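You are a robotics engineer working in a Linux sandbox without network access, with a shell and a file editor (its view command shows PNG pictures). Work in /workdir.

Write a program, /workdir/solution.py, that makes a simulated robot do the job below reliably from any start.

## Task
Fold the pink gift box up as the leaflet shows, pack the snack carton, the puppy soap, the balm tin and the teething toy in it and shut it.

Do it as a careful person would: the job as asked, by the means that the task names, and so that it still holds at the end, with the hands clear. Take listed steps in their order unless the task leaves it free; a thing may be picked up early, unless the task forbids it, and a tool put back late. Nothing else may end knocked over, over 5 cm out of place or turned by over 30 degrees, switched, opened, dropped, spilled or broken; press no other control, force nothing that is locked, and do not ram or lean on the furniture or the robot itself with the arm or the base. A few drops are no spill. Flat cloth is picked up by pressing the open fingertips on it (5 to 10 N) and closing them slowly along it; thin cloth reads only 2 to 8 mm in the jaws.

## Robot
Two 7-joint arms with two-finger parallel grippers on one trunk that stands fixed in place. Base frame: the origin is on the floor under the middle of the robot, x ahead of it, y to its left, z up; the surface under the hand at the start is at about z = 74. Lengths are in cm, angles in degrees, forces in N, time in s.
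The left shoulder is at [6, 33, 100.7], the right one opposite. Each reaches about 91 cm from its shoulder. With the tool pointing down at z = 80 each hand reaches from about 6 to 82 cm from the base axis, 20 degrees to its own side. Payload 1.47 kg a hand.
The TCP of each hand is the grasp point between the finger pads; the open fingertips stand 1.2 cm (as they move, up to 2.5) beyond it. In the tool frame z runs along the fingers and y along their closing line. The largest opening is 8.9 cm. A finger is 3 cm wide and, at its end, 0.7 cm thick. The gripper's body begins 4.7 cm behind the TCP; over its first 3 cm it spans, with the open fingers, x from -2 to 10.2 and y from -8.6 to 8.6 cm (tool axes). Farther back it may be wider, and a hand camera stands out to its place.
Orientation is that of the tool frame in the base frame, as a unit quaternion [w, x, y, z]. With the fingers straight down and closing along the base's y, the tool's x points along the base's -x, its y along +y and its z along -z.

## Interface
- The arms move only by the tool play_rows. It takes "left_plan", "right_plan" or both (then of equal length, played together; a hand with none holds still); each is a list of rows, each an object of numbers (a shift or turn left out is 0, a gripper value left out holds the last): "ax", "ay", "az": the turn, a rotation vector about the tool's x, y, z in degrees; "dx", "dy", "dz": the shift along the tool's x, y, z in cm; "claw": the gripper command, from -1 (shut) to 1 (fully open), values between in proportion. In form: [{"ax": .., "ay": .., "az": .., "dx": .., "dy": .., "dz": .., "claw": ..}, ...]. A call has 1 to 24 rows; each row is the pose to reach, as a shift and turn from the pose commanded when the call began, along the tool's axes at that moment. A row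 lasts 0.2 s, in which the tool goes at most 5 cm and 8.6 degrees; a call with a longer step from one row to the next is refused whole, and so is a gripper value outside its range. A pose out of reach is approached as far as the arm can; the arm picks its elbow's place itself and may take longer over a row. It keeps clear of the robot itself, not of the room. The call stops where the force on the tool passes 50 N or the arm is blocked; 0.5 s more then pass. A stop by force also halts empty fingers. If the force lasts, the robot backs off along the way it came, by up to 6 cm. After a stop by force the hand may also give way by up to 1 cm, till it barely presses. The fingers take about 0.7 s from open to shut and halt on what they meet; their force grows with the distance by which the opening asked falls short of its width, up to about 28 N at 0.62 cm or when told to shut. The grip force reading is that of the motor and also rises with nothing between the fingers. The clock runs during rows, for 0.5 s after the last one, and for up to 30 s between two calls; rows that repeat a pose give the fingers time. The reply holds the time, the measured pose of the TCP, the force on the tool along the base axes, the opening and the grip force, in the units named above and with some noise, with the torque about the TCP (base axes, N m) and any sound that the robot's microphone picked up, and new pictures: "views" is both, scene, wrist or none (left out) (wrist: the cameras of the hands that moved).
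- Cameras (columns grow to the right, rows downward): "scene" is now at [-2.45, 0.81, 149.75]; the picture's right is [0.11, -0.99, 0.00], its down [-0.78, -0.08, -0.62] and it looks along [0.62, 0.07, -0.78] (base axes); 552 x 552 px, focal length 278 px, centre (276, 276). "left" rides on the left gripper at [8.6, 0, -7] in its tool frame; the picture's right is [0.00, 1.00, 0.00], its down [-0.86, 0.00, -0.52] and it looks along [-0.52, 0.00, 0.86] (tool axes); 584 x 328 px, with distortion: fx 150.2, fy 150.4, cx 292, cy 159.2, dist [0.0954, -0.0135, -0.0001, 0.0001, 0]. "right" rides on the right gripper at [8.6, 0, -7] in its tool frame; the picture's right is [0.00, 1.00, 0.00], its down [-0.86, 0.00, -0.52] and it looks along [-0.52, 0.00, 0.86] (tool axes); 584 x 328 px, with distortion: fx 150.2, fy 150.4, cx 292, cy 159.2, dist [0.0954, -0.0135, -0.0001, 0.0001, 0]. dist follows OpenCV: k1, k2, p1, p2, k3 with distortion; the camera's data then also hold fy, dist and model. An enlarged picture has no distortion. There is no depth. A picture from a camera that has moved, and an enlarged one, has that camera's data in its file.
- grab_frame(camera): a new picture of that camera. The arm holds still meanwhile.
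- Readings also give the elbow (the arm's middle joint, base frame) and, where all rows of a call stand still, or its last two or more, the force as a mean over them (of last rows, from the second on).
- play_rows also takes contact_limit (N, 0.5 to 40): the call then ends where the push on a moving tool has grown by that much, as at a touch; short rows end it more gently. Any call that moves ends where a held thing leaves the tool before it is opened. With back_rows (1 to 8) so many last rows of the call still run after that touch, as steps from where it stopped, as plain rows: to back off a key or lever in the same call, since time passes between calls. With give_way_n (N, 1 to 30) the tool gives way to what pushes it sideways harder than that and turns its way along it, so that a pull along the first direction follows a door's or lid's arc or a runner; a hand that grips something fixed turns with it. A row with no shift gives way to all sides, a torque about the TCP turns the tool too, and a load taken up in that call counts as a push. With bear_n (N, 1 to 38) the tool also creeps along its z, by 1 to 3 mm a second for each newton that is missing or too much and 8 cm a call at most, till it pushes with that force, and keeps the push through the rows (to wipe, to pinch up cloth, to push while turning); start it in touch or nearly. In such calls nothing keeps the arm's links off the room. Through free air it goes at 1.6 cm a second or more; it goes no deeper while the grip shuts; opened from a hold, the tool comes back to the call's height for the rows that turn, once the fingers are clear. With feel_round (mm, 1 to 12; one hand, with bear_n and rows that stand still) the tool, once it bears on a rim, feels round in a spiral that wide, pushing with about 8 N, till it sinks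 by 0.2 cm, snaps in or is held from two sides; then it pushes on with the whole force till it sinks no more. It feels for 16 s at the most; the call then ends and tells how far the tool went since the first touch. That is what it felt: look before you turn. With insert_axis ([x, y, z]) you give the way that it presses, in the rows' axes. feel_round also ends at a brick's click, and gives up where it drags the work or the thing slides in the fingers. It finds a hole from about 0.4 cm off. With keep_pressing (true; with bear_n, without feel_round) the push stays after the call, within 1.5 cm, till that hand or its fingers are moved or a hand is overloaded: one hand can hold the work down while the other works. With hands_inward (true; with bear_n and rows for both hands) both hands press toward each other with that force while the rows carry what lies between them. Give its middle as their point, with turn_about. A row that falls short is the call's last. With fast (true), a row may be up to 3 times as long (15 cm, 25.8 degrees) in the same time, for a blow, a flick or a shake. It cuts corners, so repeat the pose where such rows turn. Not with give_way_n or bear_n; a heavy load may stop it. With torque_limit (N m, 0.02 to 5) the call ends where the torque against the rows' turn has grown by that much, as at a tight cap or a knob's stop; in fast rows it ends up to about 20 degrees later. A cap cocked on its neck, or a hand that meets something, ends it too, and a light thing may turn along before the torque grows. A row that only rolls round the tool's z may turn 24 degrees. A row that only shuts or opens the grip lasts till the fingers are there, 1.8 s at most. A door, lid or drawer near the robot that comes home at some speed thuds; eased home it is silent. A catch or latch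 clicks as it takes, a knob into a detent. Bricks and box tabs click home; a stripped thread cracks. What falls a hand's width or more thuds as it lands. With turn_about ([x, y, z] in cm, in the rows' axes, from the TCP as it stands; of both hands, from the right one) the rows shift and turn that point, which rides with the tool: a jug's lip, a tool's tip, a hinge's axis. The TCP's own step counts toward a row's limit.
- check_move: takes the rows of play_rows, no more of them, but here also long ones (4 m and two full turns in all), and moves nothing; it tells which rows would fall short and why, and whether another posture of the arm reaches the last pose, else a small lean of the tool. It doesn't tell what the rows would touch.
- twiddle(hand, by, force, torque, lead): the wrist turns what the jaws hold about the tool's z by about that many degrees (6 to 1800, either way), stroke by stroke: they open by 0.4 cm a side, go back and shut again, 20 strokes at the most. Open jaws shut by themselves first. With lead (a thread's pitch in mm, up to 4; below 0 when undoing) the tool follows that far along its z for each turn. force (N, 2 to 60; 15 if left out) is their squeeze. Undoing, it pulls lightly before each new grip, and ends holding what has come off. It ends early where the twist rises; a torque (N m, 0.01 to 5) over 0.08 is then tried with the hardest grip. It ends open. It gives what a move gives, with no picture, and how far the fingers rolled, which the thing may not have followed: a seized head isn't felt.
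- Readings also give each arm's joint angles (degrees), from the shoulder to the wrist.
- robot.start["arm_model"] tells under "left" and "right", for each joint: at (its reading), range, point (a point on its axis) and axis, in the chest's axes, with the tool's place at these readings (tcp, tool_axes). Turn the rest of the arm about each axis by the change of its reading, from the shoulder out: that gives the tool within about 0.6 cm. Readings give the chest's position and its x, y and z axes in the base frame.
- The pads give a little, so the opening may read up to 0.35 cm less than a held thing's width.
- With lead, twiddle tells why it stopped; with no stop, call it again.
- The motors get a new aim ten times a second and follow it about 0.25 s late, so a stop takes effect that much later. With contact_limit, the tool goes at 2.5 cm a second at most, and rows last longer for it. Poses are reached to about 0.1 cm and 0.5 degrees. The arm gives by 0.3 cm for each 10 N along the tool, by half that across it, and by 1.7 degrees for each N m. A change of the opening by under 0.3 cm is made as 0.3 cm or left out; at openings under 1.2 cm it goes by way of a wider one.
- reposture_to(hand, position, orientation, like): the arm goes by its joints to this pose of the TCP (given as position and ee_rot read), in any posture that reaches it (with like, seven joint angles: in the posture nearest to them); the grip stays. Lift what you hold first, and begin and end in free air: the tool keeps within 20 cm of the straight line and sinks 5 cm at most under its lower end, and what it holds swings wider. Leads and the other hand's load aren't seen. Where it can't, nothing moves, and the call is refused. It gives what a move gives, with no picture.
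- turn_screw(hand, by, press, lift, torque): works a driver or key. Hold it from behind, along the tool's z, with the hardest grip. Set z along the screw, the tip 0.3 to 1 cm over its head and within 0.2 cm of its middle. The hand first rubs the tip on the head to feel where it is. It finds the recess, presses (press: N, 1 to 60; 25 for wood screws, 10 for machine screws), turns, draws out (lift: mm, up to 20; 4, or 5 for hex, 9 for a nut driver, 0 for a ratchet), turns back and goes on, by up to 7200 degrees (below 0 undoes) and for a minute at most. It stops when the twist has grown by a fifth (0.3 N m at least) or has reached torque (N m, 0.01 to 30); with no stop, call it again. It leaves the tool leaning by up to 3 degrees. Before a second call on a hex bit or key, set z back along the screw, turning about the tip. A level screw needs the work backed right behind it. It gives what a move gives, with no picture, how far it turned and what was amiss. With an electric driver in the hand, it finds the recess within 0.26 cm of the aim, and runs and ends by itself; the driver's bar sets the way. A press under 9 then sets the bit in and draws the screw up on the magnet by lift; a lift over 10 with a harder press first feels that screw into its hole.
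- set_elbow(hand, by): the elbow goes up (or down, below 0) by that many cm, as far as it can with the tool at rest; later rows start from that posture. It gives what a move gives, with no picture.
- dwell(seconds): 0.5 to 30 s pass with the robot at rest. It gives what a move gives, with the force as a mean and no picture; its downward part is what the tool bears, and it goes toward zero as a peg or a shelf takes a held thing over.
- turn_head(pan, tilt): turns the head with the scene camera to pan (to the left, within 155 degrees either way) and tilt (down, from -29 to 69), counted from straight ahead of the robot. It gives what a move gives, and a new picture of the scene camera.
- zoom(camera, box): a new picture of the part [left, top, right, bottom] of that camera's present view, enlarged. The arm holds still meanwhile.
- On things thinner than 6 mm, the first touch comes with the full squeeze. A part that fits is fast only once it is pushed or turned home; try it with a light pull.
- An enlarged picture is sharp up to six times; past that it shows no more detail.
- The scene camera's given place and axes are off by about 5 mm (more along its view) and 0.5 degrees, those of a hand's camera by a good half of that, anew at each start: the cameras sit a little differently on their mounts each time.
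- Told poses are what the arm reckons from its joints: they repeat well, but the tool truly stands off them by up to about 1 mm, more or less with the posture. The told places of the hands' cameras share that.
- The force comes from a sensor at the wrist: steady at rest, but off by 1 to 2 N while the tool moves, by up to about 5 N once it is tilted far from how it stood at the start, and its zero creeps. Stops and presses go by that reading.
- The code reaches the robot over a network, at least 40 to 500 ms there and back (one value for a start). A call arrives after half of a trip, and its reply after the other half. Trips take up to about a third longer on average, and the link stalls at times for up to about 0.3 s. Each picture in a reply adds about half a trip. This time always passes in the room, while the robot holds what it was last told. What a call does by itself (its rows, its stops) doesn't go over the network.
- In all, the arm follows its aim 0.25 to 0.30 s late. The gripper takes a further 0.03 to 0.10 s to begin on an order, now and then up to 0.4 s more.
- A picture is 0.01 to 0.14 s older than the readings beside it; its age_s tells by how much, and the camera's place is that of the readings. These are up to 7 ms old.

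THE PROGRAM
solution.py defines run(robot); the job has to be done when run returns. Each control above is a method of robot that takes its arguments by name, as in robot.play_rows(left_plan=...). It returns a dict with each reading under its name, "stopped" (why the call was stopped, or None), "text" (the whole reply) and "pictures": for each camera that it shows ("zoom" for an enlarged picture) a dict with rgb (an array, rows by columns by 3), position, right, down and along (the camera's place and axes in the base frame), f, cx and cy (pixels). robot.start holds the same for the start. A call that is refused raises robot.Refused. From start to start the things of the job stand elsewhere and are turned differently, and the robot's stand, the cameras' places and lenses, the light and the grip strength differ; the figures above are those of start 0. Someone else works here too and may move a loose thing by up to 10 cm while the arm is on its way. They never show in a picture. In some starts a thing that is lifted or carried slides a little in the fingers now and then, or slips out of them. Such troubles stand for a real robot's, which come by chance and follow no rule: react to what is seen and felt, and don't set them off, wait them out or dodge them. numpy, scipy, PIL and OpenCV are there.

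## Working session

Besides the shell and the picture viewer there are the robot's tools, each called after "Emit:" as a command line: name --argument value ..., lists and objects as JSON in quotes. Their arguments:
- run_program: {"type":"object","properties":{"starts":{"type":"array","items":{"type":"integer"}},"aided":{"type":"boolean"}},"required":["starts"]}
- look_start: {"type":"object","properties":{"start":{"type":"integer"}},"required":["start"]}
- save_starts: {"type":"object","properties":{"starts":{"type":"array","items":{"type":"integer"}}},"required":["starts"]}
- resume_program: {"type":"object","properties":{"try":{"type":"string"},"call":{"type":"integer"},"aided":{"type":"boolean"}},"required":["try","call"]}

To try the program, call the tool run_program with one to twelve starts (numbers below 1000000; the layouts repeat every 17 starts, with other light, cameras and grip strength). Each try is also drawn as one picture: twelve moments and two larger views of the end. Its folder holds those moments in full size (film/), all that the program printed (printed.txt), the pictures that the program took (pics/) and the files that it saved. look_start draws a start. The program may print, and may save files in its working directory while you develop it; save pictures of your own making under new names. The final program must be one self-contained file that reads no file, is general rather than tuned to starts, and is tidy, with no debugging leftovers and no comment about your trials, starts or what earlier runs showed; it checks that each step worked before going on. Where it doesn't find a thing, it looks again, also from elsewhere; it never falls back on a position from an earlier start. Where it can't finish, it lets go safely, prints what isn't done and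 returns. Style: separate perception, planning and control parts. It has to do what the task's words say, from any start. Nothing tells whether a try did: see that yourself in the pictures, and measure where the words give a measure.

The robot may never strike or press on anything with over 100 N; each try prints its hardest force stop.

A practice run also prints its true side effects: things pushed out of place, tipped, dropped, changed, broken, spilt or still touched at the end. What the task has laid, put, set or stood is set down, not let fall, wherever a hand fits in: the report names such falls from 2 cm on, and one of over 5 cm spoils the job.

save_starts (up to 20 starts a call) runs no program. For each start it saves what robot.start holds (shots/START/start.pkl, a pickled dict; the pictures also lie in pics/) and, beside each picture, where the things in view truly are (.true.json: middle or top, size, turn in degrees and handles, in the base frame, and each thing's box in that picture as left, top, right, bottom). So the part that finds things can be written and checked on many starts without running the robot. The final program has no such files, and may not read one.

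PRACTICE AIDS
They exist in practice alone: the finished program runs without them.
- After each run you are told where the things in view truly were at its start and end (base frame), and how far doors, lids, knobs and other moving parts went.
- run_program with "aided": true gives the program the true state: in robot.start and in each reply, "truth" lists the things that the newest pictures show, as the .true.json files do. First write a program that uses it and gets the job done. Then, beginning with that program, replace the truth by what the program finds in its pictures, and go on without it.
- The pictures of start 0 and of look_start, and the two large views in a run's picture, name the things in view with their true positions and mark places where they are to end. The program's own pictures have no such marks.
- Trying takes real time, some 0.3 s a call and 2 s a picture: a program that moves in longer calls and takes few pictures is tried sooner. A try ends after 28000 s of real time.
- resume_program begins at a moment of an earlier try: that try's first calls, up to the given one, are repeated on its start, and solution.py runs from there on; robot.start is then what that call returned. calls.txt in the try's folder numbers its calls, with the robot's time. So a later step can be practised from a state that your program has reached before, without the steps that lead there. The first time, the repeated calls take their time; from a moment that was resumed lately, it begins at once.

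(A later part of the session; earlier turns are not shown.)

View /workdir/tmp/a.png

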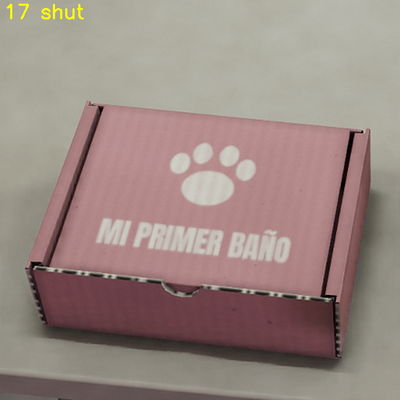

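```bash
cd /workdir; ls; wc -l dev/*.py; cat m
```

```text
__pycache__
dev
m
pics
runs
shots
solution.py
start0
tmp
   21 dev/e01.py
   37 dev/e02.py
   29 dev/e03.py
    8 dev/e04.py
   59 dev/e05.py
    2 dev/e06.py
    9 dev/e07.py
    8 dev/e08.py
    4 dev/e09.py
   13 dev/e10.py
    4 dev/e11.py
   11 dev/e12.py
  171 dev/lib0.py
   68 dev/model.py
   87 dev/plan.py
   82 dev/st.py
  613 total
cd /workdir; dev/mk.sh dev/lib0.py dev/model.py dev/plan.py dev/st.py dev/e05.py dev/$1.py
```

```bash
cd /workdir; cat dev/lib0.py dev/model.py
```

```text
import numpy as np, json, pickle
from scipy.spatial.transform import Rotation as Rot, Slerp
np.set_printoptions(precision=2, suppress=True, linewidth=200)
def V(*a): return np.array(a, float)
def unit(v): v=np.asarray(v,float); return v/np.linalg.norm(v)
def rot(axis, deg): return Rot.from_rotvec(unit(axis)*np.radians(deg)).as_matrix()
def q2R(q): return Rot.from_quat([q[1],q[2],q[3],q[0]]).as_matrix()
def R2q(R): q=Rot.from_matrix(R).as_quat(); return [float(q[3]),float(q[0]),float(q[1]),float(q[2])]
def frame(z, x):
    z=unit(z); x=np.asarray(x,float); x=unit(x-z*(x@z)); return np.column_stack([x,np.cross(z,x),z])
X,Y,Z=np.eye(3)
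DOWN=frame(-Z,-X)
def claw(w): return float(np.clip(w/8.9*2-1,-1,1))
class Bot:
    def __init__(s, robot):
        s.r=robot; s.last=robot.start if 'left_position' in robot.start else robot.dwell(seconds=.5); s.n=0; s.cmd={}; s.T={}; s.w={}
        for h in('left','right'): s.sync(h)
        s.note(robot.start)
    def note(s,r):
        for t in r.get('truth') or []: s.T[t['name'].replace('pink gift box ','')]=t
    def pose(s,h): return V(*s.last[h+'_position']), q2R(s.last[h+'_ee_rot'])
    def force(s,h): return V(*s.last[h+'_ft_force'])
    def sync(s,h): s.cmd[h]=s.pose(h)
    def call(s,name,**k):
        r=getattr(s.r,name)(**k); s.n+=1
        if 'left_position' in r: s.last=r
        s.note(r)
        return r
    def extra(s,r):
        skip=('stops so far','t:','left_','right_','chest','head pan','left joints allow','right joints allow')
        return ' | '.join(l for l in r['text'].split('\n') if l and not l.startswith(skip))
    def move(s, left=None, right=None, step=4.0, turn=7.5, **k):
        """left/right: list of (p,R,width|None) waypoints, equal length"""
        W={h:w for h,w in(('left',left),('right',right)) if w is not None}
        W={h:([w] if isinstance(w,tuple) else list(w)) for h,w in W.items()}
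        n=max(len(w) for w in W.values())
        rows={h:[] for h in W}; cur={h:s.cmd[h] for h in W}
        for i in range(n):
            tg={}; m=1
            for h in W:
                w=W[h][min(i,len(W[h])-1)]
                p=cur[h][0] if w[0] is None else V(*w[0]); R=cur[h][1] if len(w)<2 or w[1] is None else w[1]
                tg[h]=(p,R,w[2] if len(w)>2 else None)
                m=max(m,int(np.ceil(np.linalg.norm(p-cur[h][0])/step-1e-6)),int(np.ceil(np.degrees(Rot.from_matrix(cur[h][1].T@R).magnitude())/turn-1e-6)))
            for h in W:
                p,R,w=tg[h]; rv=Rot.from_matrix(cur[h][1].T@R).as_rotvec()
                for j in range(1,m+1): rows[h].append((cur[h][0]+(p-cur[h][0])*j/m, cur[h][1]@Rot.from_rotvec(rv*j/m).as_matrix(), None if w is None else s.w.get(h,w)+(w-s.w.get(h,w))*j/m))
                if w is not None: s.w[h]=w
                cur[h]=(p,R)
        N=len(next(iter(rows.values()))); views=k.pop('views',None)
        a=0
        while a<N:
            args=dict(k)
            for h in W:
                p0,R0=s.cmd[h]; plan=[]
                for p,R,w in rows[h][a:a+24]:
                    d=R0.T@(p-p0); rv=np.degrees(Rot.from_matrix(R0.T@R).as_rotvec())
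                    row=dict(zip(('dx','dy','dz','ax','ay','az'),[round(float(v),4) for v in (*d,*rv)]))
                    if w is not None: row['claw']=claw(w)
                    plan.append(row)
                args[h+'_plan']=plan
            if views and a+24>=N: args['views']=views
            r=s.call('play_rows',**args)
            e=s.extra(r)
            if e: print('  [%d] %s'%(s.n,e))
            for h in W:
                p,R,w=rows[h][a:a+24][-1]; s.cmd[h]=(p,R)
                err=np.linalg.norm(s.pose(h)[0]-p)
                if r['stopped'] or 'bear_n' in k or 'give_way_n' in k or err>1.2:
                    if err>1.2 and not r['stopped'] and 'bear_n' not in k: print('  [%d] %s short by %.1f'%(s.n,h,err))
                    s.sync(h)
                elif err>.17 and np.linalg.norm(s.force(h))<1.0: s.cmd[h]=(s.pose(h)[0],R)
            if r['stopped'] and 'left the tool' in r['text']: a+=int(r['text'].split('stopped in row ')[1].split()[0])-1; continue
            if r['stopped']: break
            a+=24
        return r
    def go(s,h,w,**k): return s.move(**{h:w},**k)
    def repost(s,h,p,R,like=None):
        k={} if like is None else dict(like=[float(v) for v in like])
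        r=s.call('reposture_to',hand=h,position=[float(v) for v in p],orientation=R2q(R),**k); s.sync(h); return r
    def st(s,h,tag=''):
        p,R=s.pose(h); print('[%d] %s %s p'%(s.n,tag,h),p,'err',p-s.cmd[h][0],'F',s.force(h),'w',s.last[h+'_width'],'g',s.last[h+'_gripper_force'])
    def cam(s,name):
        if name=='scene': return s.scene
        p,R=s.pose(name)
        return dict(position=p+R@V(8.6,0,-7),right=R@V(0,1,0),down=R@V(-.855,0,-.519),along=R@V(-.519,0,.855),f=150.2,cx=292,cy=159.2)
    def zoom(s,name,pt,half):
        if name=='scene' and not hasattr(s,'scene'):
            s.scene=s.r.start.get('pictures',{}).get('scene') or s.call('grab_frame',camera='scene')['pictures']['scene']
        c=s.cam(name); d=V(*pt)-c['position']; z=d@c['along']
        u=c['cx']+c['f']*(d@c['right'])/z; v=c['cy']+c['f']*(d@c['down'])/z; hh=c['f']*half/z
        Wd,H=(552,552) if name=='scene' else (584,328)
        box=[int(max(0,u-hh)),int(max(0,v-hh)),int(min(Wd,u+hh)),int(min(H,v+hh))]
        r=s.call('zoom',camera=name,box=box); s.lastpic=r
        return r['pictures']['zoom']
    def angles(s,r=None):
        r=r or s.lastpic
        o=[]
        for t in r.get('truth') or []:
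            n=t['name'].replace('pink gift box ','')
            if 'now' in t: o.append('%s=%.0f'%(''.join(w[0] for w in n.split()),t['now']))
            if t['name']=='pink gift box': o.append('box %s y%.0f t%s'%(t['centre'],t['yaw'],t['tilt']))
        return ' '.join(o)
def tipz(w): return np.sqrt(5.5**2-(w/2-.9)**2)-3.0
class Kin:
    def __init__(s,m,chest):
        s.at=V(*m['at']); s.lim=np.array(m['range']); s.pt=np.array(m['point'])+chest; s.ax=np.array([unit(a) for a in m['axis']])
        s.tcp=V(*m['tcp'])+chest; s.R=Rot.from_matrix(np.array(m['tool_axes']).T).as_matrix()
    def fk(s,q):
        R=np.eye(3); t=np.zeros(3); P=[]; A=[]
        Rs=Rot.from_rotvec(s.ax*np.radians(q-s.at)[:,None]).as_matrix()
        for i in range(7):
            P.append(R@s.pt[i]+t); A.append(R@s.ax[i])
            t=t+R@(s.pt[i]-Rs[i]@s.pt[i]); R=R@Rs[i]
        return R@s.tcp+t,R@s.R,np.array(P),np.array(A)
    def ik(s,p,R,q0,n=80,margin=4):
        q=np.array(q0,float)
        for _ in range(n):
            pp,RR,P,A=s.fk(q)
            e=np.r_[p-pp,30*Rot.from_matrix(R@RR.T).as_rotvec()]
            if np.linalg.norm(e)<.02: return q,0
            J=np.vstack([np.cross(A,pp-P).T,30*A.T])
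            d=np.degrees(J.T@np.linalg.solve(J@J.T+4*np.eye(6),e)); d*=min(1,20/np.abs(d).max())
            q=np.clip(q+d,s.lim[:,0]+margin,s.lim[:,1]-margin)
        return q,np.linalg.norm(e)
    def best(s,p,R,h):
        az=np.degrees(np.arctan2(*(p-s.pt[0])[1::-1])); j1=90+(az if h=='right' else -az); out=[]
        for j3 in (0,-40,40):
            for j7 in (-120,0,120):
                for j5 in (0,-70,70):
                    q,e=s.ik(p,R,[j1-90-j3*.7,35,j3,100,j5,70,j7],40)
                    if e==0: out.append((abs(q[2]+20)*.5+abs(q[4])*.1+3*max(0,15-q[5])+max(0,-q[1]-20)+max(0,abs(q[6])-100)+max(0,abs(q[0])-140),q))
        return min(out,key=lambda o:o[0])[1] if out else None
def setup(robot):
    b=Bot(robot)
    m=robot.start.get('arm_model') or MODEL
    b.kin={h:Kin(m[h],V(0,0,100.7)) for h in m}
    return b
def jump(b,h,p,R):
    q=b.kin[h].best(V(*p),R,h)
    q0=V(*b.last[h+'_joint angles']); p0=b.cmd[h][0]; n=int(np.abs(q-q0).max()/30)+1
    W=[(p0+(V(*p)-p0)*t,b.kin[h].fk(q0+(q-q0)*t)[1]) for t in np.linspace(0,1,n+1)[1:-1]]+[(p,R)]
    b.go(h,W)
class BoxF:
    def __init__(s,c,yaw):
        s.o=V(c[0],c[1],74.0); s.R=rot(Z,yaw); s.u,s.v=s.R[:,0],s.R[:,1]
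    def __call__(s,u,v,h=0): return s.o+s.R@V(u,v,h)
    def d(s,u,v,h=0): return s.R@V(u,v,h)
    def F(s,z,x): return s.R@frame(z,x)
def boxof(b):
    t=b.T['pink gift box']; return BoxF(t['centre'],t['yaw'])
def at(pt,R,local): return V(*pt)-R@V(*local)
def low(R,w):
    """local coords of the lowest fingertip corner"""
    C=np.array([(sx*1.5,sy*(w/2+.65),tipz(w)) for sx in(-1,1) for sy in(-1,1)]); zz=C@R[2]
    return C[zz<zz.min()+1e-3].mean(0)
def sd(a): return np.sin(np.radians(a))
def cd(a): return np.cos(np.radians(a))
MODEL={'left': {'at': [71.24, -28.91, -49.84, 121.08, -22.15, 79.29, -150.57], 'range': [[-175.0, 175.0], [-116.0, 118.0], [-175.0, 175.0], [-3.0, 181.0], [-175.0, 175.0], [-95.0, 178.0], [-175.0, 175.0]], 'point': [[6.0, 33.0, 0.0], [6.0, 33.0, 0.0], [1.44, 46.41, 25.65], [6.2, 44.9, 27.28], [38.09, 30.22, 28.01], [38.09, 30.22, 28.01], [44.72, 26.48, 18.32]], 'axis': [[0.0, 0.0, -1.0], [0.9469, 0.3215, 0.0], [0.1555, -0.4578, -0.8754], [0.3955, 0.8408, -0.3695], [-0.8555, 0.4837, 0.1848], [0.4923, 0.8704, 0.001], [-0.0015, -0.0004, 1.0]], 'slides': [False, False, False, False, False, False, False], 'tcp': [44.74, 26.48, 3.34], 'tool_axes': [[-1.0, 0.0011, -0.0015], [0.0011, 1.0, 0.0004], [0.0015, 0.0004, -1.0]]}, 'right': {'at': [86.89, -19.35, -51.72, 112.28, -15.38, 80.28, -140.54], 'range': [[-175.0, 175.0], [-116.0, 118.0], [-175.0, 175.0], [-3.0, 181.0], [-175.0, 175.0], [-95.0, 178.0], [-175.0, 175.0]], 'point': [[6.0, -33.0, 0.0], [6.0, -33.0, 0.0], [5.47, -42.69, 27.64], [9.75, -39.85, 28.72], [38.1, -19.19, 30.35], [38.1, -19.19, 30.35], [43.99, -14.37, 20.66]], 'axis': [[0.0, 0.0, 1.0], [-0.9985, 0.0543, 0.0], [-0.018, -0.3309, 0.9435], [-0.5785, 0.7731, 0.2601], [0.7615, 0.6261, -0.1677], [-0.6353, 0.7723, -0.0013], [0.0018, -0.0003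, -1.0]], 'slides': [False, False, False, False, False, False, False], 'tcp': [44.02, -14.37, 5.68], 'tool_axes': [[-1.0, 0.0003, -0.0018], [0.0003, 1.0, -0.0003], [0.0018, -0.0003, -1.0]]}}
import builtins, cv2
_LOG=open('log.txt','w')
def print(*a,**k):
    s=' '.join(str(x) for x in a).replace('the force on the tool changed by as much as was asked; the commanded pose now lies on the row\'s line, as far along as the tool got','TOUCH')
    builtins.print(s,file=_LOG,flush=True)
def snap(b,tag,pt,half=20,cam='scene'):
    pic=b.zoom(cam,pt,half); print('[%d]'%b.n,tag,b.angles())
    im=pic['rgb'][...,::-1].copy(); cv2.putText(im,'%d %s'%(b.n,tag),(5,20),0,.7,(0,255,255),2); cv2.imwrite('s%03d.png'%b.n,im)
def hold(b,h,n=20,ax=None):
    k={}
    if ax is not None: k['insert_axis']=[float(v) for v in b.cmd[h][1].T@ax]
    b.go(h,[(None,None)]*6,bear_n=n,keep_pressing=True,**k); b.st(h,'hold')
def _mirror(P): return [(-u,v) for u,v in P][::-1]
def _sym(P): return list(P)+_mirror(P)
def _panels():
    D={}
    D['base']=(None,None,None,_sym([(8.83,-5.9),(8.83,5.9)]))
    D['front']=('base',(0,-5.9),(-1,0),_sym([(.01,-10.55),(.75,-10.85),(1.1,-11.65),(8.5,-11.65),(8.5,-5.9)]))
    D['back']=('base',(0,5.9),(1,0),_sym([(8.5,5.9),(8.5,11.73)]))
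    D['lid']=('back',(0,11.73),(1,0),_sym([(7.75,11.73),(7.75,23.16)]))
    D['flap']=('lid',(0,23.16),(1,0),_sym([(7.25,23.16),(7.25,26.0),(6.95,27.15),(6.1,28.0),(4.95,28.3)]))
    ear=[(8.48,6.05),(13.7,6.1),(14,6.45),(14,9.85),(11.5,11.25),(8.48,11.45)]
    for s,n in((1,'R'),(-1,'L')):
        m=lambda P:[(s*u,v) for u,v in P][::s]
        ax=(0,-s)
        D['fear'+n]=('front',(s*8.48,0),ax,m([(u,-v) for u,v in ear][::-1]))
        D['bear'+n]=('back',(s*8.48,0),ax,m(ear))
        D['outer'+n]=('base',(s*8.83,0),ax,m([(8.83,-6),(14.65,-6),(14.65,6),(8.83,6)]))
        D['top'+n]=('outer'+n,(s*14.65,0),ax,m([(14.65,-5.65),(15.31,-5.62),(15.31,5.62),(14.65,5.65)]))
        D['inner'+n]=('top'+n,(s*15.31,0),ax,m([(15.31,-5.62),(20.9,-5.3),(20.9,5.3),(15.31,5.62)]))
        D['wing'+n]=('lid',(s*7.75,0),ax,m([(7.75,12),(8.9,12.15),(9.9,12.8),(11.2,14.4),(12.6,16.8),(12.6,20.75),(7.75,22.35)]))
    return D
PANELS=_panels()
def panel_frames(A):
    F={}
    for n,(par,pt,ax,_) in PANELS.items():
        if par is None: F[n]=(np.eye(3),V(0,0,.13)); continue
        R,t=F[par]; Q=rot(V(*ax,0),A.get(n,0)); c=V(*pt,0)
        F[n]=(R@Q,t+R@(c-Q@c))
    return F
def _cub(x0,x1,y0,y1,z0,z1,d=.5):
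    g=np.stack(np.meshgrid(*[np.linspace(a,b,max(2,int(abs(b-a)/d)+1)) for a,b in((x0,x1),(y0,y1),(z0,z1))],indexing='ij'),-1)
    m=np.ones(g.shape[:3],bool); m[1:-1,1:-1,1:-1]=False
    return g[m]
def _bar(a,b,r,xw):
    return np.vstack([_cub(-xw,xw,-r,r,-r,r,1.0)+V(0,*(V(*a)+(V(*b)-V(*a))*t)) for t in np.linspace(0,1,8)])
def hand_parts(w):
    t=tipz(w); h=w/2; P={}
    for s in(1,-1):
        S=V(1,s,1)
        P['pad%+d'%s]=_cub(-1.5,1.5,h,h+.66,t-4,t,.3)*S
        P['plate%+d'%s]=_cub(-.75,.75,h+.6,h+1.25,t-4.5,t-.9,.3)*S
        k=(h+4.4-.09*w,t-6.9-.13*w)
        P['link%+d'%s]=np.vstack([_bar((h+1.05,t-4.6),k,.55,.7),_bar(k,(3.5,-9.5),.55,.7),_bar((h+1.05,t-4.6),(2,-7.5),.5,1.35)])*S
    P['body']=np.vstack([_cub(-x,x,-5,5,z,z-.01,.7) for z in np.arange(-4.7,-26,-.8) for x in [min(3.8,2.1+(-4.7-z)*.17)]])
    P['box']=_cub(-5.6,-3.2,-1.6,1.6,-12.2,-8.1)
    P['cam']=np.vstack([_cub(-1.3,1.3,-1.25,1.25,-1.3,1.3)@rot(Y,-31).T+V(9.1,0,-8.3)]+[_cub(-.5,.5,-.5,.5,-.5,.5)+V(8.5-5*t,0,-9.2-3.3*t) for t in np.linspace(0,1,7)])
    return P
def poly_dist(L,poly):
    poly=np.array(poly,float); a=poly; e=np.roll(poly,-1,0)-a; d=L[:,None,:2]-a
    t=np.clip((d*e).sum(-1)/(e*e).sum(-1),0,1); dd=np.linalg.norm(d-t[...,None]*e,axis=-1).min(1)
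    cr=((a[:,1]>L[:,1:2])!=((a+e)[:,1]>L[:,1:2]))&(d[...,0]<e[:,0]*d[...,1]/np.where(e[:,1]==0,1e-9,e[:,1]))
    dd[cr.sum(1)%2==1]=0
    return np.hypot(dd,L[:,2])-.13
def clear(p,R,w,A,skip=(),n=3):
    F=panel_frames(A); o=[]
    for k,P in hand_parts(w).items():
        Q=p+P@R.T
        if not k.startswith(('pad','plate')): o.append((Q[:,2].min(),k,'table'))
        for nm,(Rp,t) in F.items():
            if k.startswith(('pad','plate')) and nm in skip: continue
            o.append((poly_dist((Q-t)@Rp,PANELS[nm][3]).min(),k,nm))
    return [(round(float(d),2),a,b) for d,a,b in sorted(o)[:n]]
def hand_gap(a,b):
    from scipy.spatial import cKDTree
    Q=[p+np.vstack(list(hand_parts(w).values()))@R.T for p,R,w in(a,b)]
    return cKDTree(Q[0]).query(Q[1])[0].min()
def lean(tilt,toward,cam):
    """box-frame rotation: hand leans by tilt toward azimuth `toward` (deg from +u), camera at azimuth cam"""
    return rot(V(-sd(toward),cd(toward),0),tilt)@frame(-Z,V(cd(cam),sd(cam),0))
```

```bash
cd /workdir; cat dev/plan.py dev/st.py
```

```text
def finger(w,sides=(1,-1)):
    """corner points of the fingertips and of the plates on their backs (tool frame)"""
    t=tipz(w); P=[(1.4,0,.12),(1.4,.66,0),(.75,1.25,.9)]
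    return np.array([(sx*x,s*(w/2+y),t-z) for s in sides for sx in(-1,1) for x,y,z in P])
def support(R,C,n,soft=.03):
    d=C@R.T@n; wt=np.exp(-(d-d.min())/soft); return (C*wt[:,None]).sum(0)/wt.sum()
def tilt(lu,lv,cam): return lean(np.hypot(lu,lv),np.degrees(np.arctan2(lv,lu)),cam)
def place(pt,R,loc,w=0): return (V(*pt)-R@V(*loc),R,w)
def tip_at(pt,R,w=0): return place(pt,R,(0,0,tipz(w)),w)
def against(pt,n,R,w=0,gap=0):
    """fingertips over pt of a card face with outward normal n"""
    p=V(*pt)-R@V(0,0,tipz(w)); d=((p+finger(w)@R.T-pt)@n).min()
    return (p+n*(.13+gap-d),R,w)
def shift(W,*d): return (W[0]+V(*d),W[1],W[2])
def out_az(sg): return 90-90*sg
def back_pose(a,gap=0,out=0):
    R=tilt(-np.interp(a,[60,120],[55,35]),0,90)
    return against(V(-5.5-out,5.9,.13)+19.2*V(0,cd(a),sd(a)),V(0,sd(a),-cd(a)),R,0,gap)
def front_pose(a,u=5):
    t=np.interp(a,[40,120],[38,28]); R=tilt(0,-t,90)
    d=V(0,-cd(a),sd(a)); n=V(0,-sd(a),-cd(a)); H=V(u,-5.9,.13)
    e=np.interp(a,[0,25,50],[2.0,1.5,1.1]); dl=max(0,90-t-a)
    return place(H+d*(5.75-e*cd(dl))+n*(.13+e*sd(dl)),R,(1.5,0,tipz(0)))
def ear_pose(sg,fb,a,r=3.9,z=.55,gap=0):
    d=V(sg*cd(a),-fb*sd(a),0); n=V(sg*sd(a),fb*cd(a),0)
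    lu=np.interp(a,[0,70,110,160],[33,33,27,5] if fb>0 else [15,15,10,5])
    lv=np.interp(a,[0,40,90,160],[15,10,-8,-22] if fb>0 else [15,10,0,-16])
    R=tilt(sg*lu,fb*lv,out_az(sg))
    if fb>0: r=r+np.interp(a,[40,90],[.9,0])
    p=against(V(sg*8.48,fb*5.9,0)+d*r,n,R,0,gap)[0]; p[2]=z-(finger(0)@R[2]).min()
    return (p,R,0)
def hold_pose(sg,u,v,w=0,t=25,z=.5,lv=0):
    R=tilt(sg*t,lv,out_az(sg)); return place((sg*u,v,z),R,support(R,finger(w),Z),w)
def side_chain(sg,v,al,ph,top=None):
    d=lambda a:V(sg*cd(a),0,sd(a)); tp=np.interp(ph,[0,30,115,180],[0,16,105,90]) if al>45 else np.interp(ph,[0,30,180],[0,16,170])
    if top: tp=top
    T=V(sg*8.83,v,.13)+5.82*d(al)
    return T,T+.66*d(al+tp),d(al+ph),d(al+ph-90)
def side_pose(sg,v,al,ph,t,r=None,f=0,w=4.5,top=None,e=2.2):
    R=tilt(sg*t,-f,90); k=-sg*np.sign(R[0,1]); T,I,d,n=side_chain(sg,v,al,ph,top)
    if r is None:
        if al+ph+t<90: r,loc=5.57,V(0,k*1.25,-e)
        else: r,loc=5.57-e+.9,V(0,k*1.25,-.9)
    else: loc=support(R,finger(0,[k])-V(0,0,tipz(0)),n,.05)
    tip=I+r*d+.13*n-R@loc; tip[1]=v
    if w is None: w=max((T-tip)@(-k*R[:,1])+.13,.5)
    return place(tip,R,(0,k*w/2,tipz(w)),w)

def raise_pose(sg,v,al,t,e,w=4.5,f=0):
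    """open hand whose outer pad touches the top of the outer wall e above its tip"""
    R=tilt(sg*t,-f,90); k=sg*np.sign(R[0,1]); T=side_chain(sg,v,al,0)[0]
    return place(T,R,(0,k*(w/2-.15),tipz(w)-e),w)
def back_press(a,r=4.6,u=-4.5,lv=None):
    R=tilt(-20,np.interp(a,[120,150],[8,0]) if lv is None else lv,90)
    d=V(0,cd(a),sd(a)); n=V(0,sd(a),-cd(a))
    return place(V(u,5.9,.13)+r*d+.13*n,R,support(R,finger(0),n))
def fear_pose(sg,a,r=3.6,z=2.0):
    R=tilt(sg*np.interp(a,[0,60,120],[18,12,3]),np.interp(a,[20,90],[-7,0]),out_az(sg)); k=np.sign(R[1,1])
    d=V(sg*cd(a),sd(a),0); n=V(sg*sd(a),-cd(a),0)
    loc=support(R,finger(0,[k])-V(0,0,tipz(0)),n,.35); C=finger(0,[k])-V(0,0,tipz(0))
    tip=V(sg*8.48,-5.9,0)+d*r-R@loc; tip+=n*(.13-((tip+C@R.T-V(sg*8.48,-5.9,0))@n).min()); tip[2]=np.interp(a,[90,125],[.7,z])
    w=max(tip[1]+6.03+np.interp(a,[95,125],[1.8,0]),1.3)
    return place(tip,R,(0,k*w/2,tipz(w)),w)
def bear_pose(sg,a,r=3.9,z=.6):
    d=V(sg*cd(a),-sd(a),0); n=V(sg*sd(a),cd(a),0)
    R=tilt(sg*np.interp(a,[0,90,115,160],[33,35,27,5]),np.interp(a,[0,40,90,115,160],[15,10,-10,-17,-25]),out_az(sg))
    p=against(V(sg*8.48,5.9,0)+d*(r+np.interp(a,[40,90],[.9,0])),n,R)[0]; p[2]=z-(finger(0)@R[2]).min()
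    return (p,R,0)
LIDH=V(0,5.9,5.96)
def ld(a): return V(0,-sd(a),cd(a))
def ln(a): return V(0,cd(a),sd(a))
def flap_pose(ph,w=0,back=0):
    Q=rot(X,ph); R=Q@tilt(70,0,0)
    return place(LIDH+11.43*Z+Q@V(4.2,0,2.4),R,(0,0,tipz(0)+back),w)
def wing_pose(sg,a,z=13.2):
    R=tilt(sg*45,0,out_az(sg)); k=-np.sign(R[1,1])
    Q=V(sg*7.75,5.9-np.interp(a,[0,30,70,110],[0,.6,.6,0]),z)+np.interp(a,[0,60,110,170],[3.6,4.1,4.1,3.2])*V(sg*cd(a),-sd(a),0)
    w=max(6.03-Q[1]+np.interp(a,[100,130],[1.2,0]),1.3) if a<170 else 0
    return place(Q,R,(-1.4,k*w/2,tipz(w)),w)
def stop_pose(u=4):
    R=tilt(48,14,90); return place((u,6.03,2.3),R,support(R,finger(0),Y))
def lid_pose(la,ph,t,w=None,u=3,r=3.2,gap=.1):
    R=tilt(-5,-t,180); k=-np.sign(R[1,1]); C=LIDH+V(u,0,0)+11.43*ld(la); n=ln(la+ph)
    F=finger(0,[k])-V(0,0,tipz(0)); tip=C+r*ld(la+ph); tip+=n*(.13-(F@R.T@n).min())
    if w is None: w=(.13+gap-(tip-C)@ln(la))/(-k*R[:,1]@ln(la))
    return place(tip,R,(0,k*w/2,tipz(w)),w)
def front_pinch(sg): return tip_at((sg*3.2,-5.9,2.6),tilt(sg*8,0,out_az(sg)),2.4)
NM={'front wall':'front','back wall':'back','lid':'lid','tuck flap':'flap'}
for s_,n_ in(('right','R'),('left','L')):
    for a_,b_ in(('front ear','fear'),('back ear','bear'),('outer wall','outer'),('wall top','top'),('inner wall','inner'),('lid wing','wing')): NM[s_+' '+a_]=b_+n_
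HAND={1:'right',-1:'left'}
class Job:
    def __init__(s,robot):
        s.b=setup(robot); s.A={}; s.w={h:s.b.last[h+'_width'] for h in('left','right')}
        if 'pink gift box' not in s.b.T: s.b.call('grab_frame',camera='scene')
        s.upd()
    def upd(s): s.B=boxof(s.b)
    def rep(s,tag='',h=None):
        b=s.b; o=[]
        for t in b.last.get('truth') or []:
            if 'now' in t:
                n=NM[t['name'][14:]]
                if abs(t['now']-s.A.get(n,0))>.9: o.append('%s=%.0f'%(n,t['now'])); s.A[n]=t['now']
        t=b.T['pink gift box']
        print('[%d]'%b.n,tag,*(s.B.R.T@b.force(k) for k in('left','right') if h in(k,'both')),*t['centre'][:2],int(t['yaw']),'t%s'%t['tilt'] if t['tilt'] else '',*o)
    def look(s,tag,pt=(0,2,6),half=20,cam='scene'):
        b=s.b; pic=b.zoom(cam,s.B(*pt),half); b.last['truth']=b.lastpic.get('truth')
        im=pic['rgb'][...,::-1].copy(); cv2.putText(im,'%d %s'%(b.n,tag),(5,25),0,.9,(0,255,255),2); cv2.imwrite('s%03d.png'%b.n,im); s.rep('look '+str(tag))
    def T(s,W): return (s.B(*W[0]),s.B.R@W[1],W[2])
    def go(s,h,W,**k): return s.b.go(h,[s.T(w) for w in ([W] if isinstance(W,tuple) else W)],**k)
    def now(s,h): p,R=s.b.pose(h); return (s.B.R.T@(p-s.B.o),s.B.R.T@R,None)
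    def axis(s,h,d): return [float(v) for v in s.b.cmd[h][1].T@s.B.d(*d)]
    def up(s,h,z): p=s.b.cmd[h][0]; s.b.go(h,(V(p[0],p[1],max(p[2],74+z)),None))
    def back_off(s,h,d): p,R=s.b.cmd[h]; s.b.go(h,(p-R[:,2]*d,None))
    def jump(s,h,W): W=s.T(W); s.b.go(h,(None,None,W[2])); jump(s.b,h,W[0],W[1])
    def q(s,h): return np.round(s.b.last[h+'_joint angles']).astype(int)
    def park(s,sg,z=16):
        h=HAND[sg]; s.up(h,z); s.jump(h,(V(sg*27,-4,z),tilt(sg*15,0,90-60*sg),0))
    def hold(s,sg,u,v,w=0,t=25,F=30,z=10,lv=0):
        h=HAND[sg]; W=hold_pose(sg,u,v,w,t,lv=lv)
        s.jump(h,shift(W,0,0,z)); s.go(h,W)
        s.b.go(h,[(None,None)]*4,bear_n=F,insert_axis=s.axis(h,(0,0,-1)),keep_pressing=True,give_way_n=1); s.rep('hold',h); s.upd()
    def dwell(s,t): s.b.call('dwell',seconds=t)
    def drag(s,x,y,yaw,F=10,step=.5):
        h='left'; R=tilt(0,0,180); w=8.9; c=(0,6)
        s.jump(h,tip_at((*c,5),R,w)); s.go(h,tip_at((*c,.5),R,w))
        s.b.go(h,[(None,None)]*3,bear_n=F); W=s.now(h); o=s.B.o[:2]; d=V(x,y)-o
        s.B=BoxF(o+d*1.12+unit(d)*.6,yaw); s.go(h,W,bear_n=F,step=step,turn=4); s.rep('drag',h); s.up(h,4); s.upd()
    def back(s):
        L,R='left','right'
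        s.jump(L,shift(back_pose(3,0,4),0,0,5)); s.go(L,back_pose(8,0,4))
        W=tip_at((4,-9,.5),tilt(15,0,60)); s.jump(R,shift(W,0,0,6)); s.go(R,W); s.go(R,shift(W,0,0,-.9),step=.25); s.rep('tipped',R)
        s.go(L,back_pose(8),step=1); s.look('under',(0,8,2),25)
        s.go(R,shift(W,0,0,.5),step=.3); s.up(R,7); s.upd(); s.hold(1,2,0,z=4)
        s.go(L,[back_pose(a) for a in np.arange(10,31,3)]); s.rep('30',L)
        s.go(L,[back_pose(a) for a in np.arange(35,86,5)]); s.rep('85',L); s.look('85',(0,8,8),25)
        s.go(L,[back_pose(a) for a in np.arange(80,29,-10)]); s.rep('rel',L)
        s.up(R,6); s.hold(1,18.5,1.3,5,z=4)
        s.go(L,[back_pose(a) for a in np.arange(35,131,5)]); s.rep('130',L)
        s.go(L,[back_press(128,r) for r in (17,12,8,4.6)],step=1.5); s.rep('slid',L); s.look('slid',(0,0,6),25)
        s.go(L,[back_press(a) for a in np.arange(130,161,3)]); s.rep('160',L); s.look('160',(0,0,6),25); s.dwell(15); s.rep('held',L)
        s.go(L,[back_press(a) for a in np.arange(155,124,-5)]+[back_press(a,4.6,-4.5,lv) for a,lv in((110,18),(95,33),(80,45))],step=1); s.rep('rel',L)
        s.back_off(L,8); s.go(L,shift(s.now(L),-12,0,0))
        s.park(1); s.park(-1); s.upd()
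    def front(s):
        h='right'; W=front_pose(-12)
        s.jump(h,shift(W,0,-2,10)); s.go(h,shift(W,0,-2,3)); s.go(h,[shift(W,0,-2,0),W],step=.5,contact_limit=8); s.rep('under %s'%s.q(h),h)
        s.go(h,[front_pose(a) for a in np.arange(-8,31,4)]); s.rep('30',h)
        s.go(h,[front_pose(a) for a in list(np.arange(35,141,5))+list(np.arange(143,165,3))]); s.rep('164',h); s.look('164'); s.dwell(15); s.rep('held',h)
        s.go(h,[front_pose(a) for a in np.arange(155,59,-8)]+[shift(front_pose(60),0,-2,6)]); s.rep('rel',h); s.upd()
    def ear(s,sg,fb,top=150,t=15):
        h=HAND[sg]; n=('fear' if fb<0 else 'bear')+('R' if sg>0 else 'L'); P=lambda a: (bear_pose if fb>0 else fear_pose)(sg,a)
        W=P(-40)
        if fb>0: s.jump(h,shift(W,sg*8,1,8)); s.go(h,[shift(W,sg*5,1.5,.3),shift(W,0,1.5,.1),W],step=2)
        else: s.jump(h,shift(W,0,-1.5,7)); s.go(h,[shift(W,0,-1.5,0),W],step=2)
        s.rep('pre %s %s'%(n,s.q(h)),h)
        s.go(h,[P(a) for a in np.arange(-36,91,7)]); s.rep('90',h)
        s.go(h,[P(a) for a in np.linspace(95,top,10)]); s.rep('top %s'%s.q(h),h); s.look(n); s.dwell(t); s.rep('held',h)
        if fb>0: s.go(h,[P(a) for a in np.linspace(top,85,9)])
        else: s.go(h,[P(a) for a in np.linspace(top,85,9)])
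        s.back_off(h,9); s.rep('rel',h); s.upd()
        s.go(h,shift(s.now(h),sg*6,0,1))
    def upright(s):
        h='left'; P=back_pose
        s.jump(h,P(74,0,10)); s.go(h,P(74)); s.go(h,[P(85),P(96)],step=.8); s.rep('upright',h); s.go(h,[P(76),P(76,0,12)],step=2); s.rep('rel',h)
    def post(s,h,W):
        W=s.T(W); s.b.go(h,(None,None,W[2])); q=s.b.kin[h].best(W[0],W[1],h); t=s.b.last['t']; q0=s.q(h)
        try: r=s.b.repost(h,W[0],W[1],q); print('post',q0,q.round(),s.q(h),'%.1f s'%(r['t']-t),s.b.extra(r))
        except s.b.r.Refused as e: print('refused',q0,e); jump(s.b,h,W[0],W[1])
```

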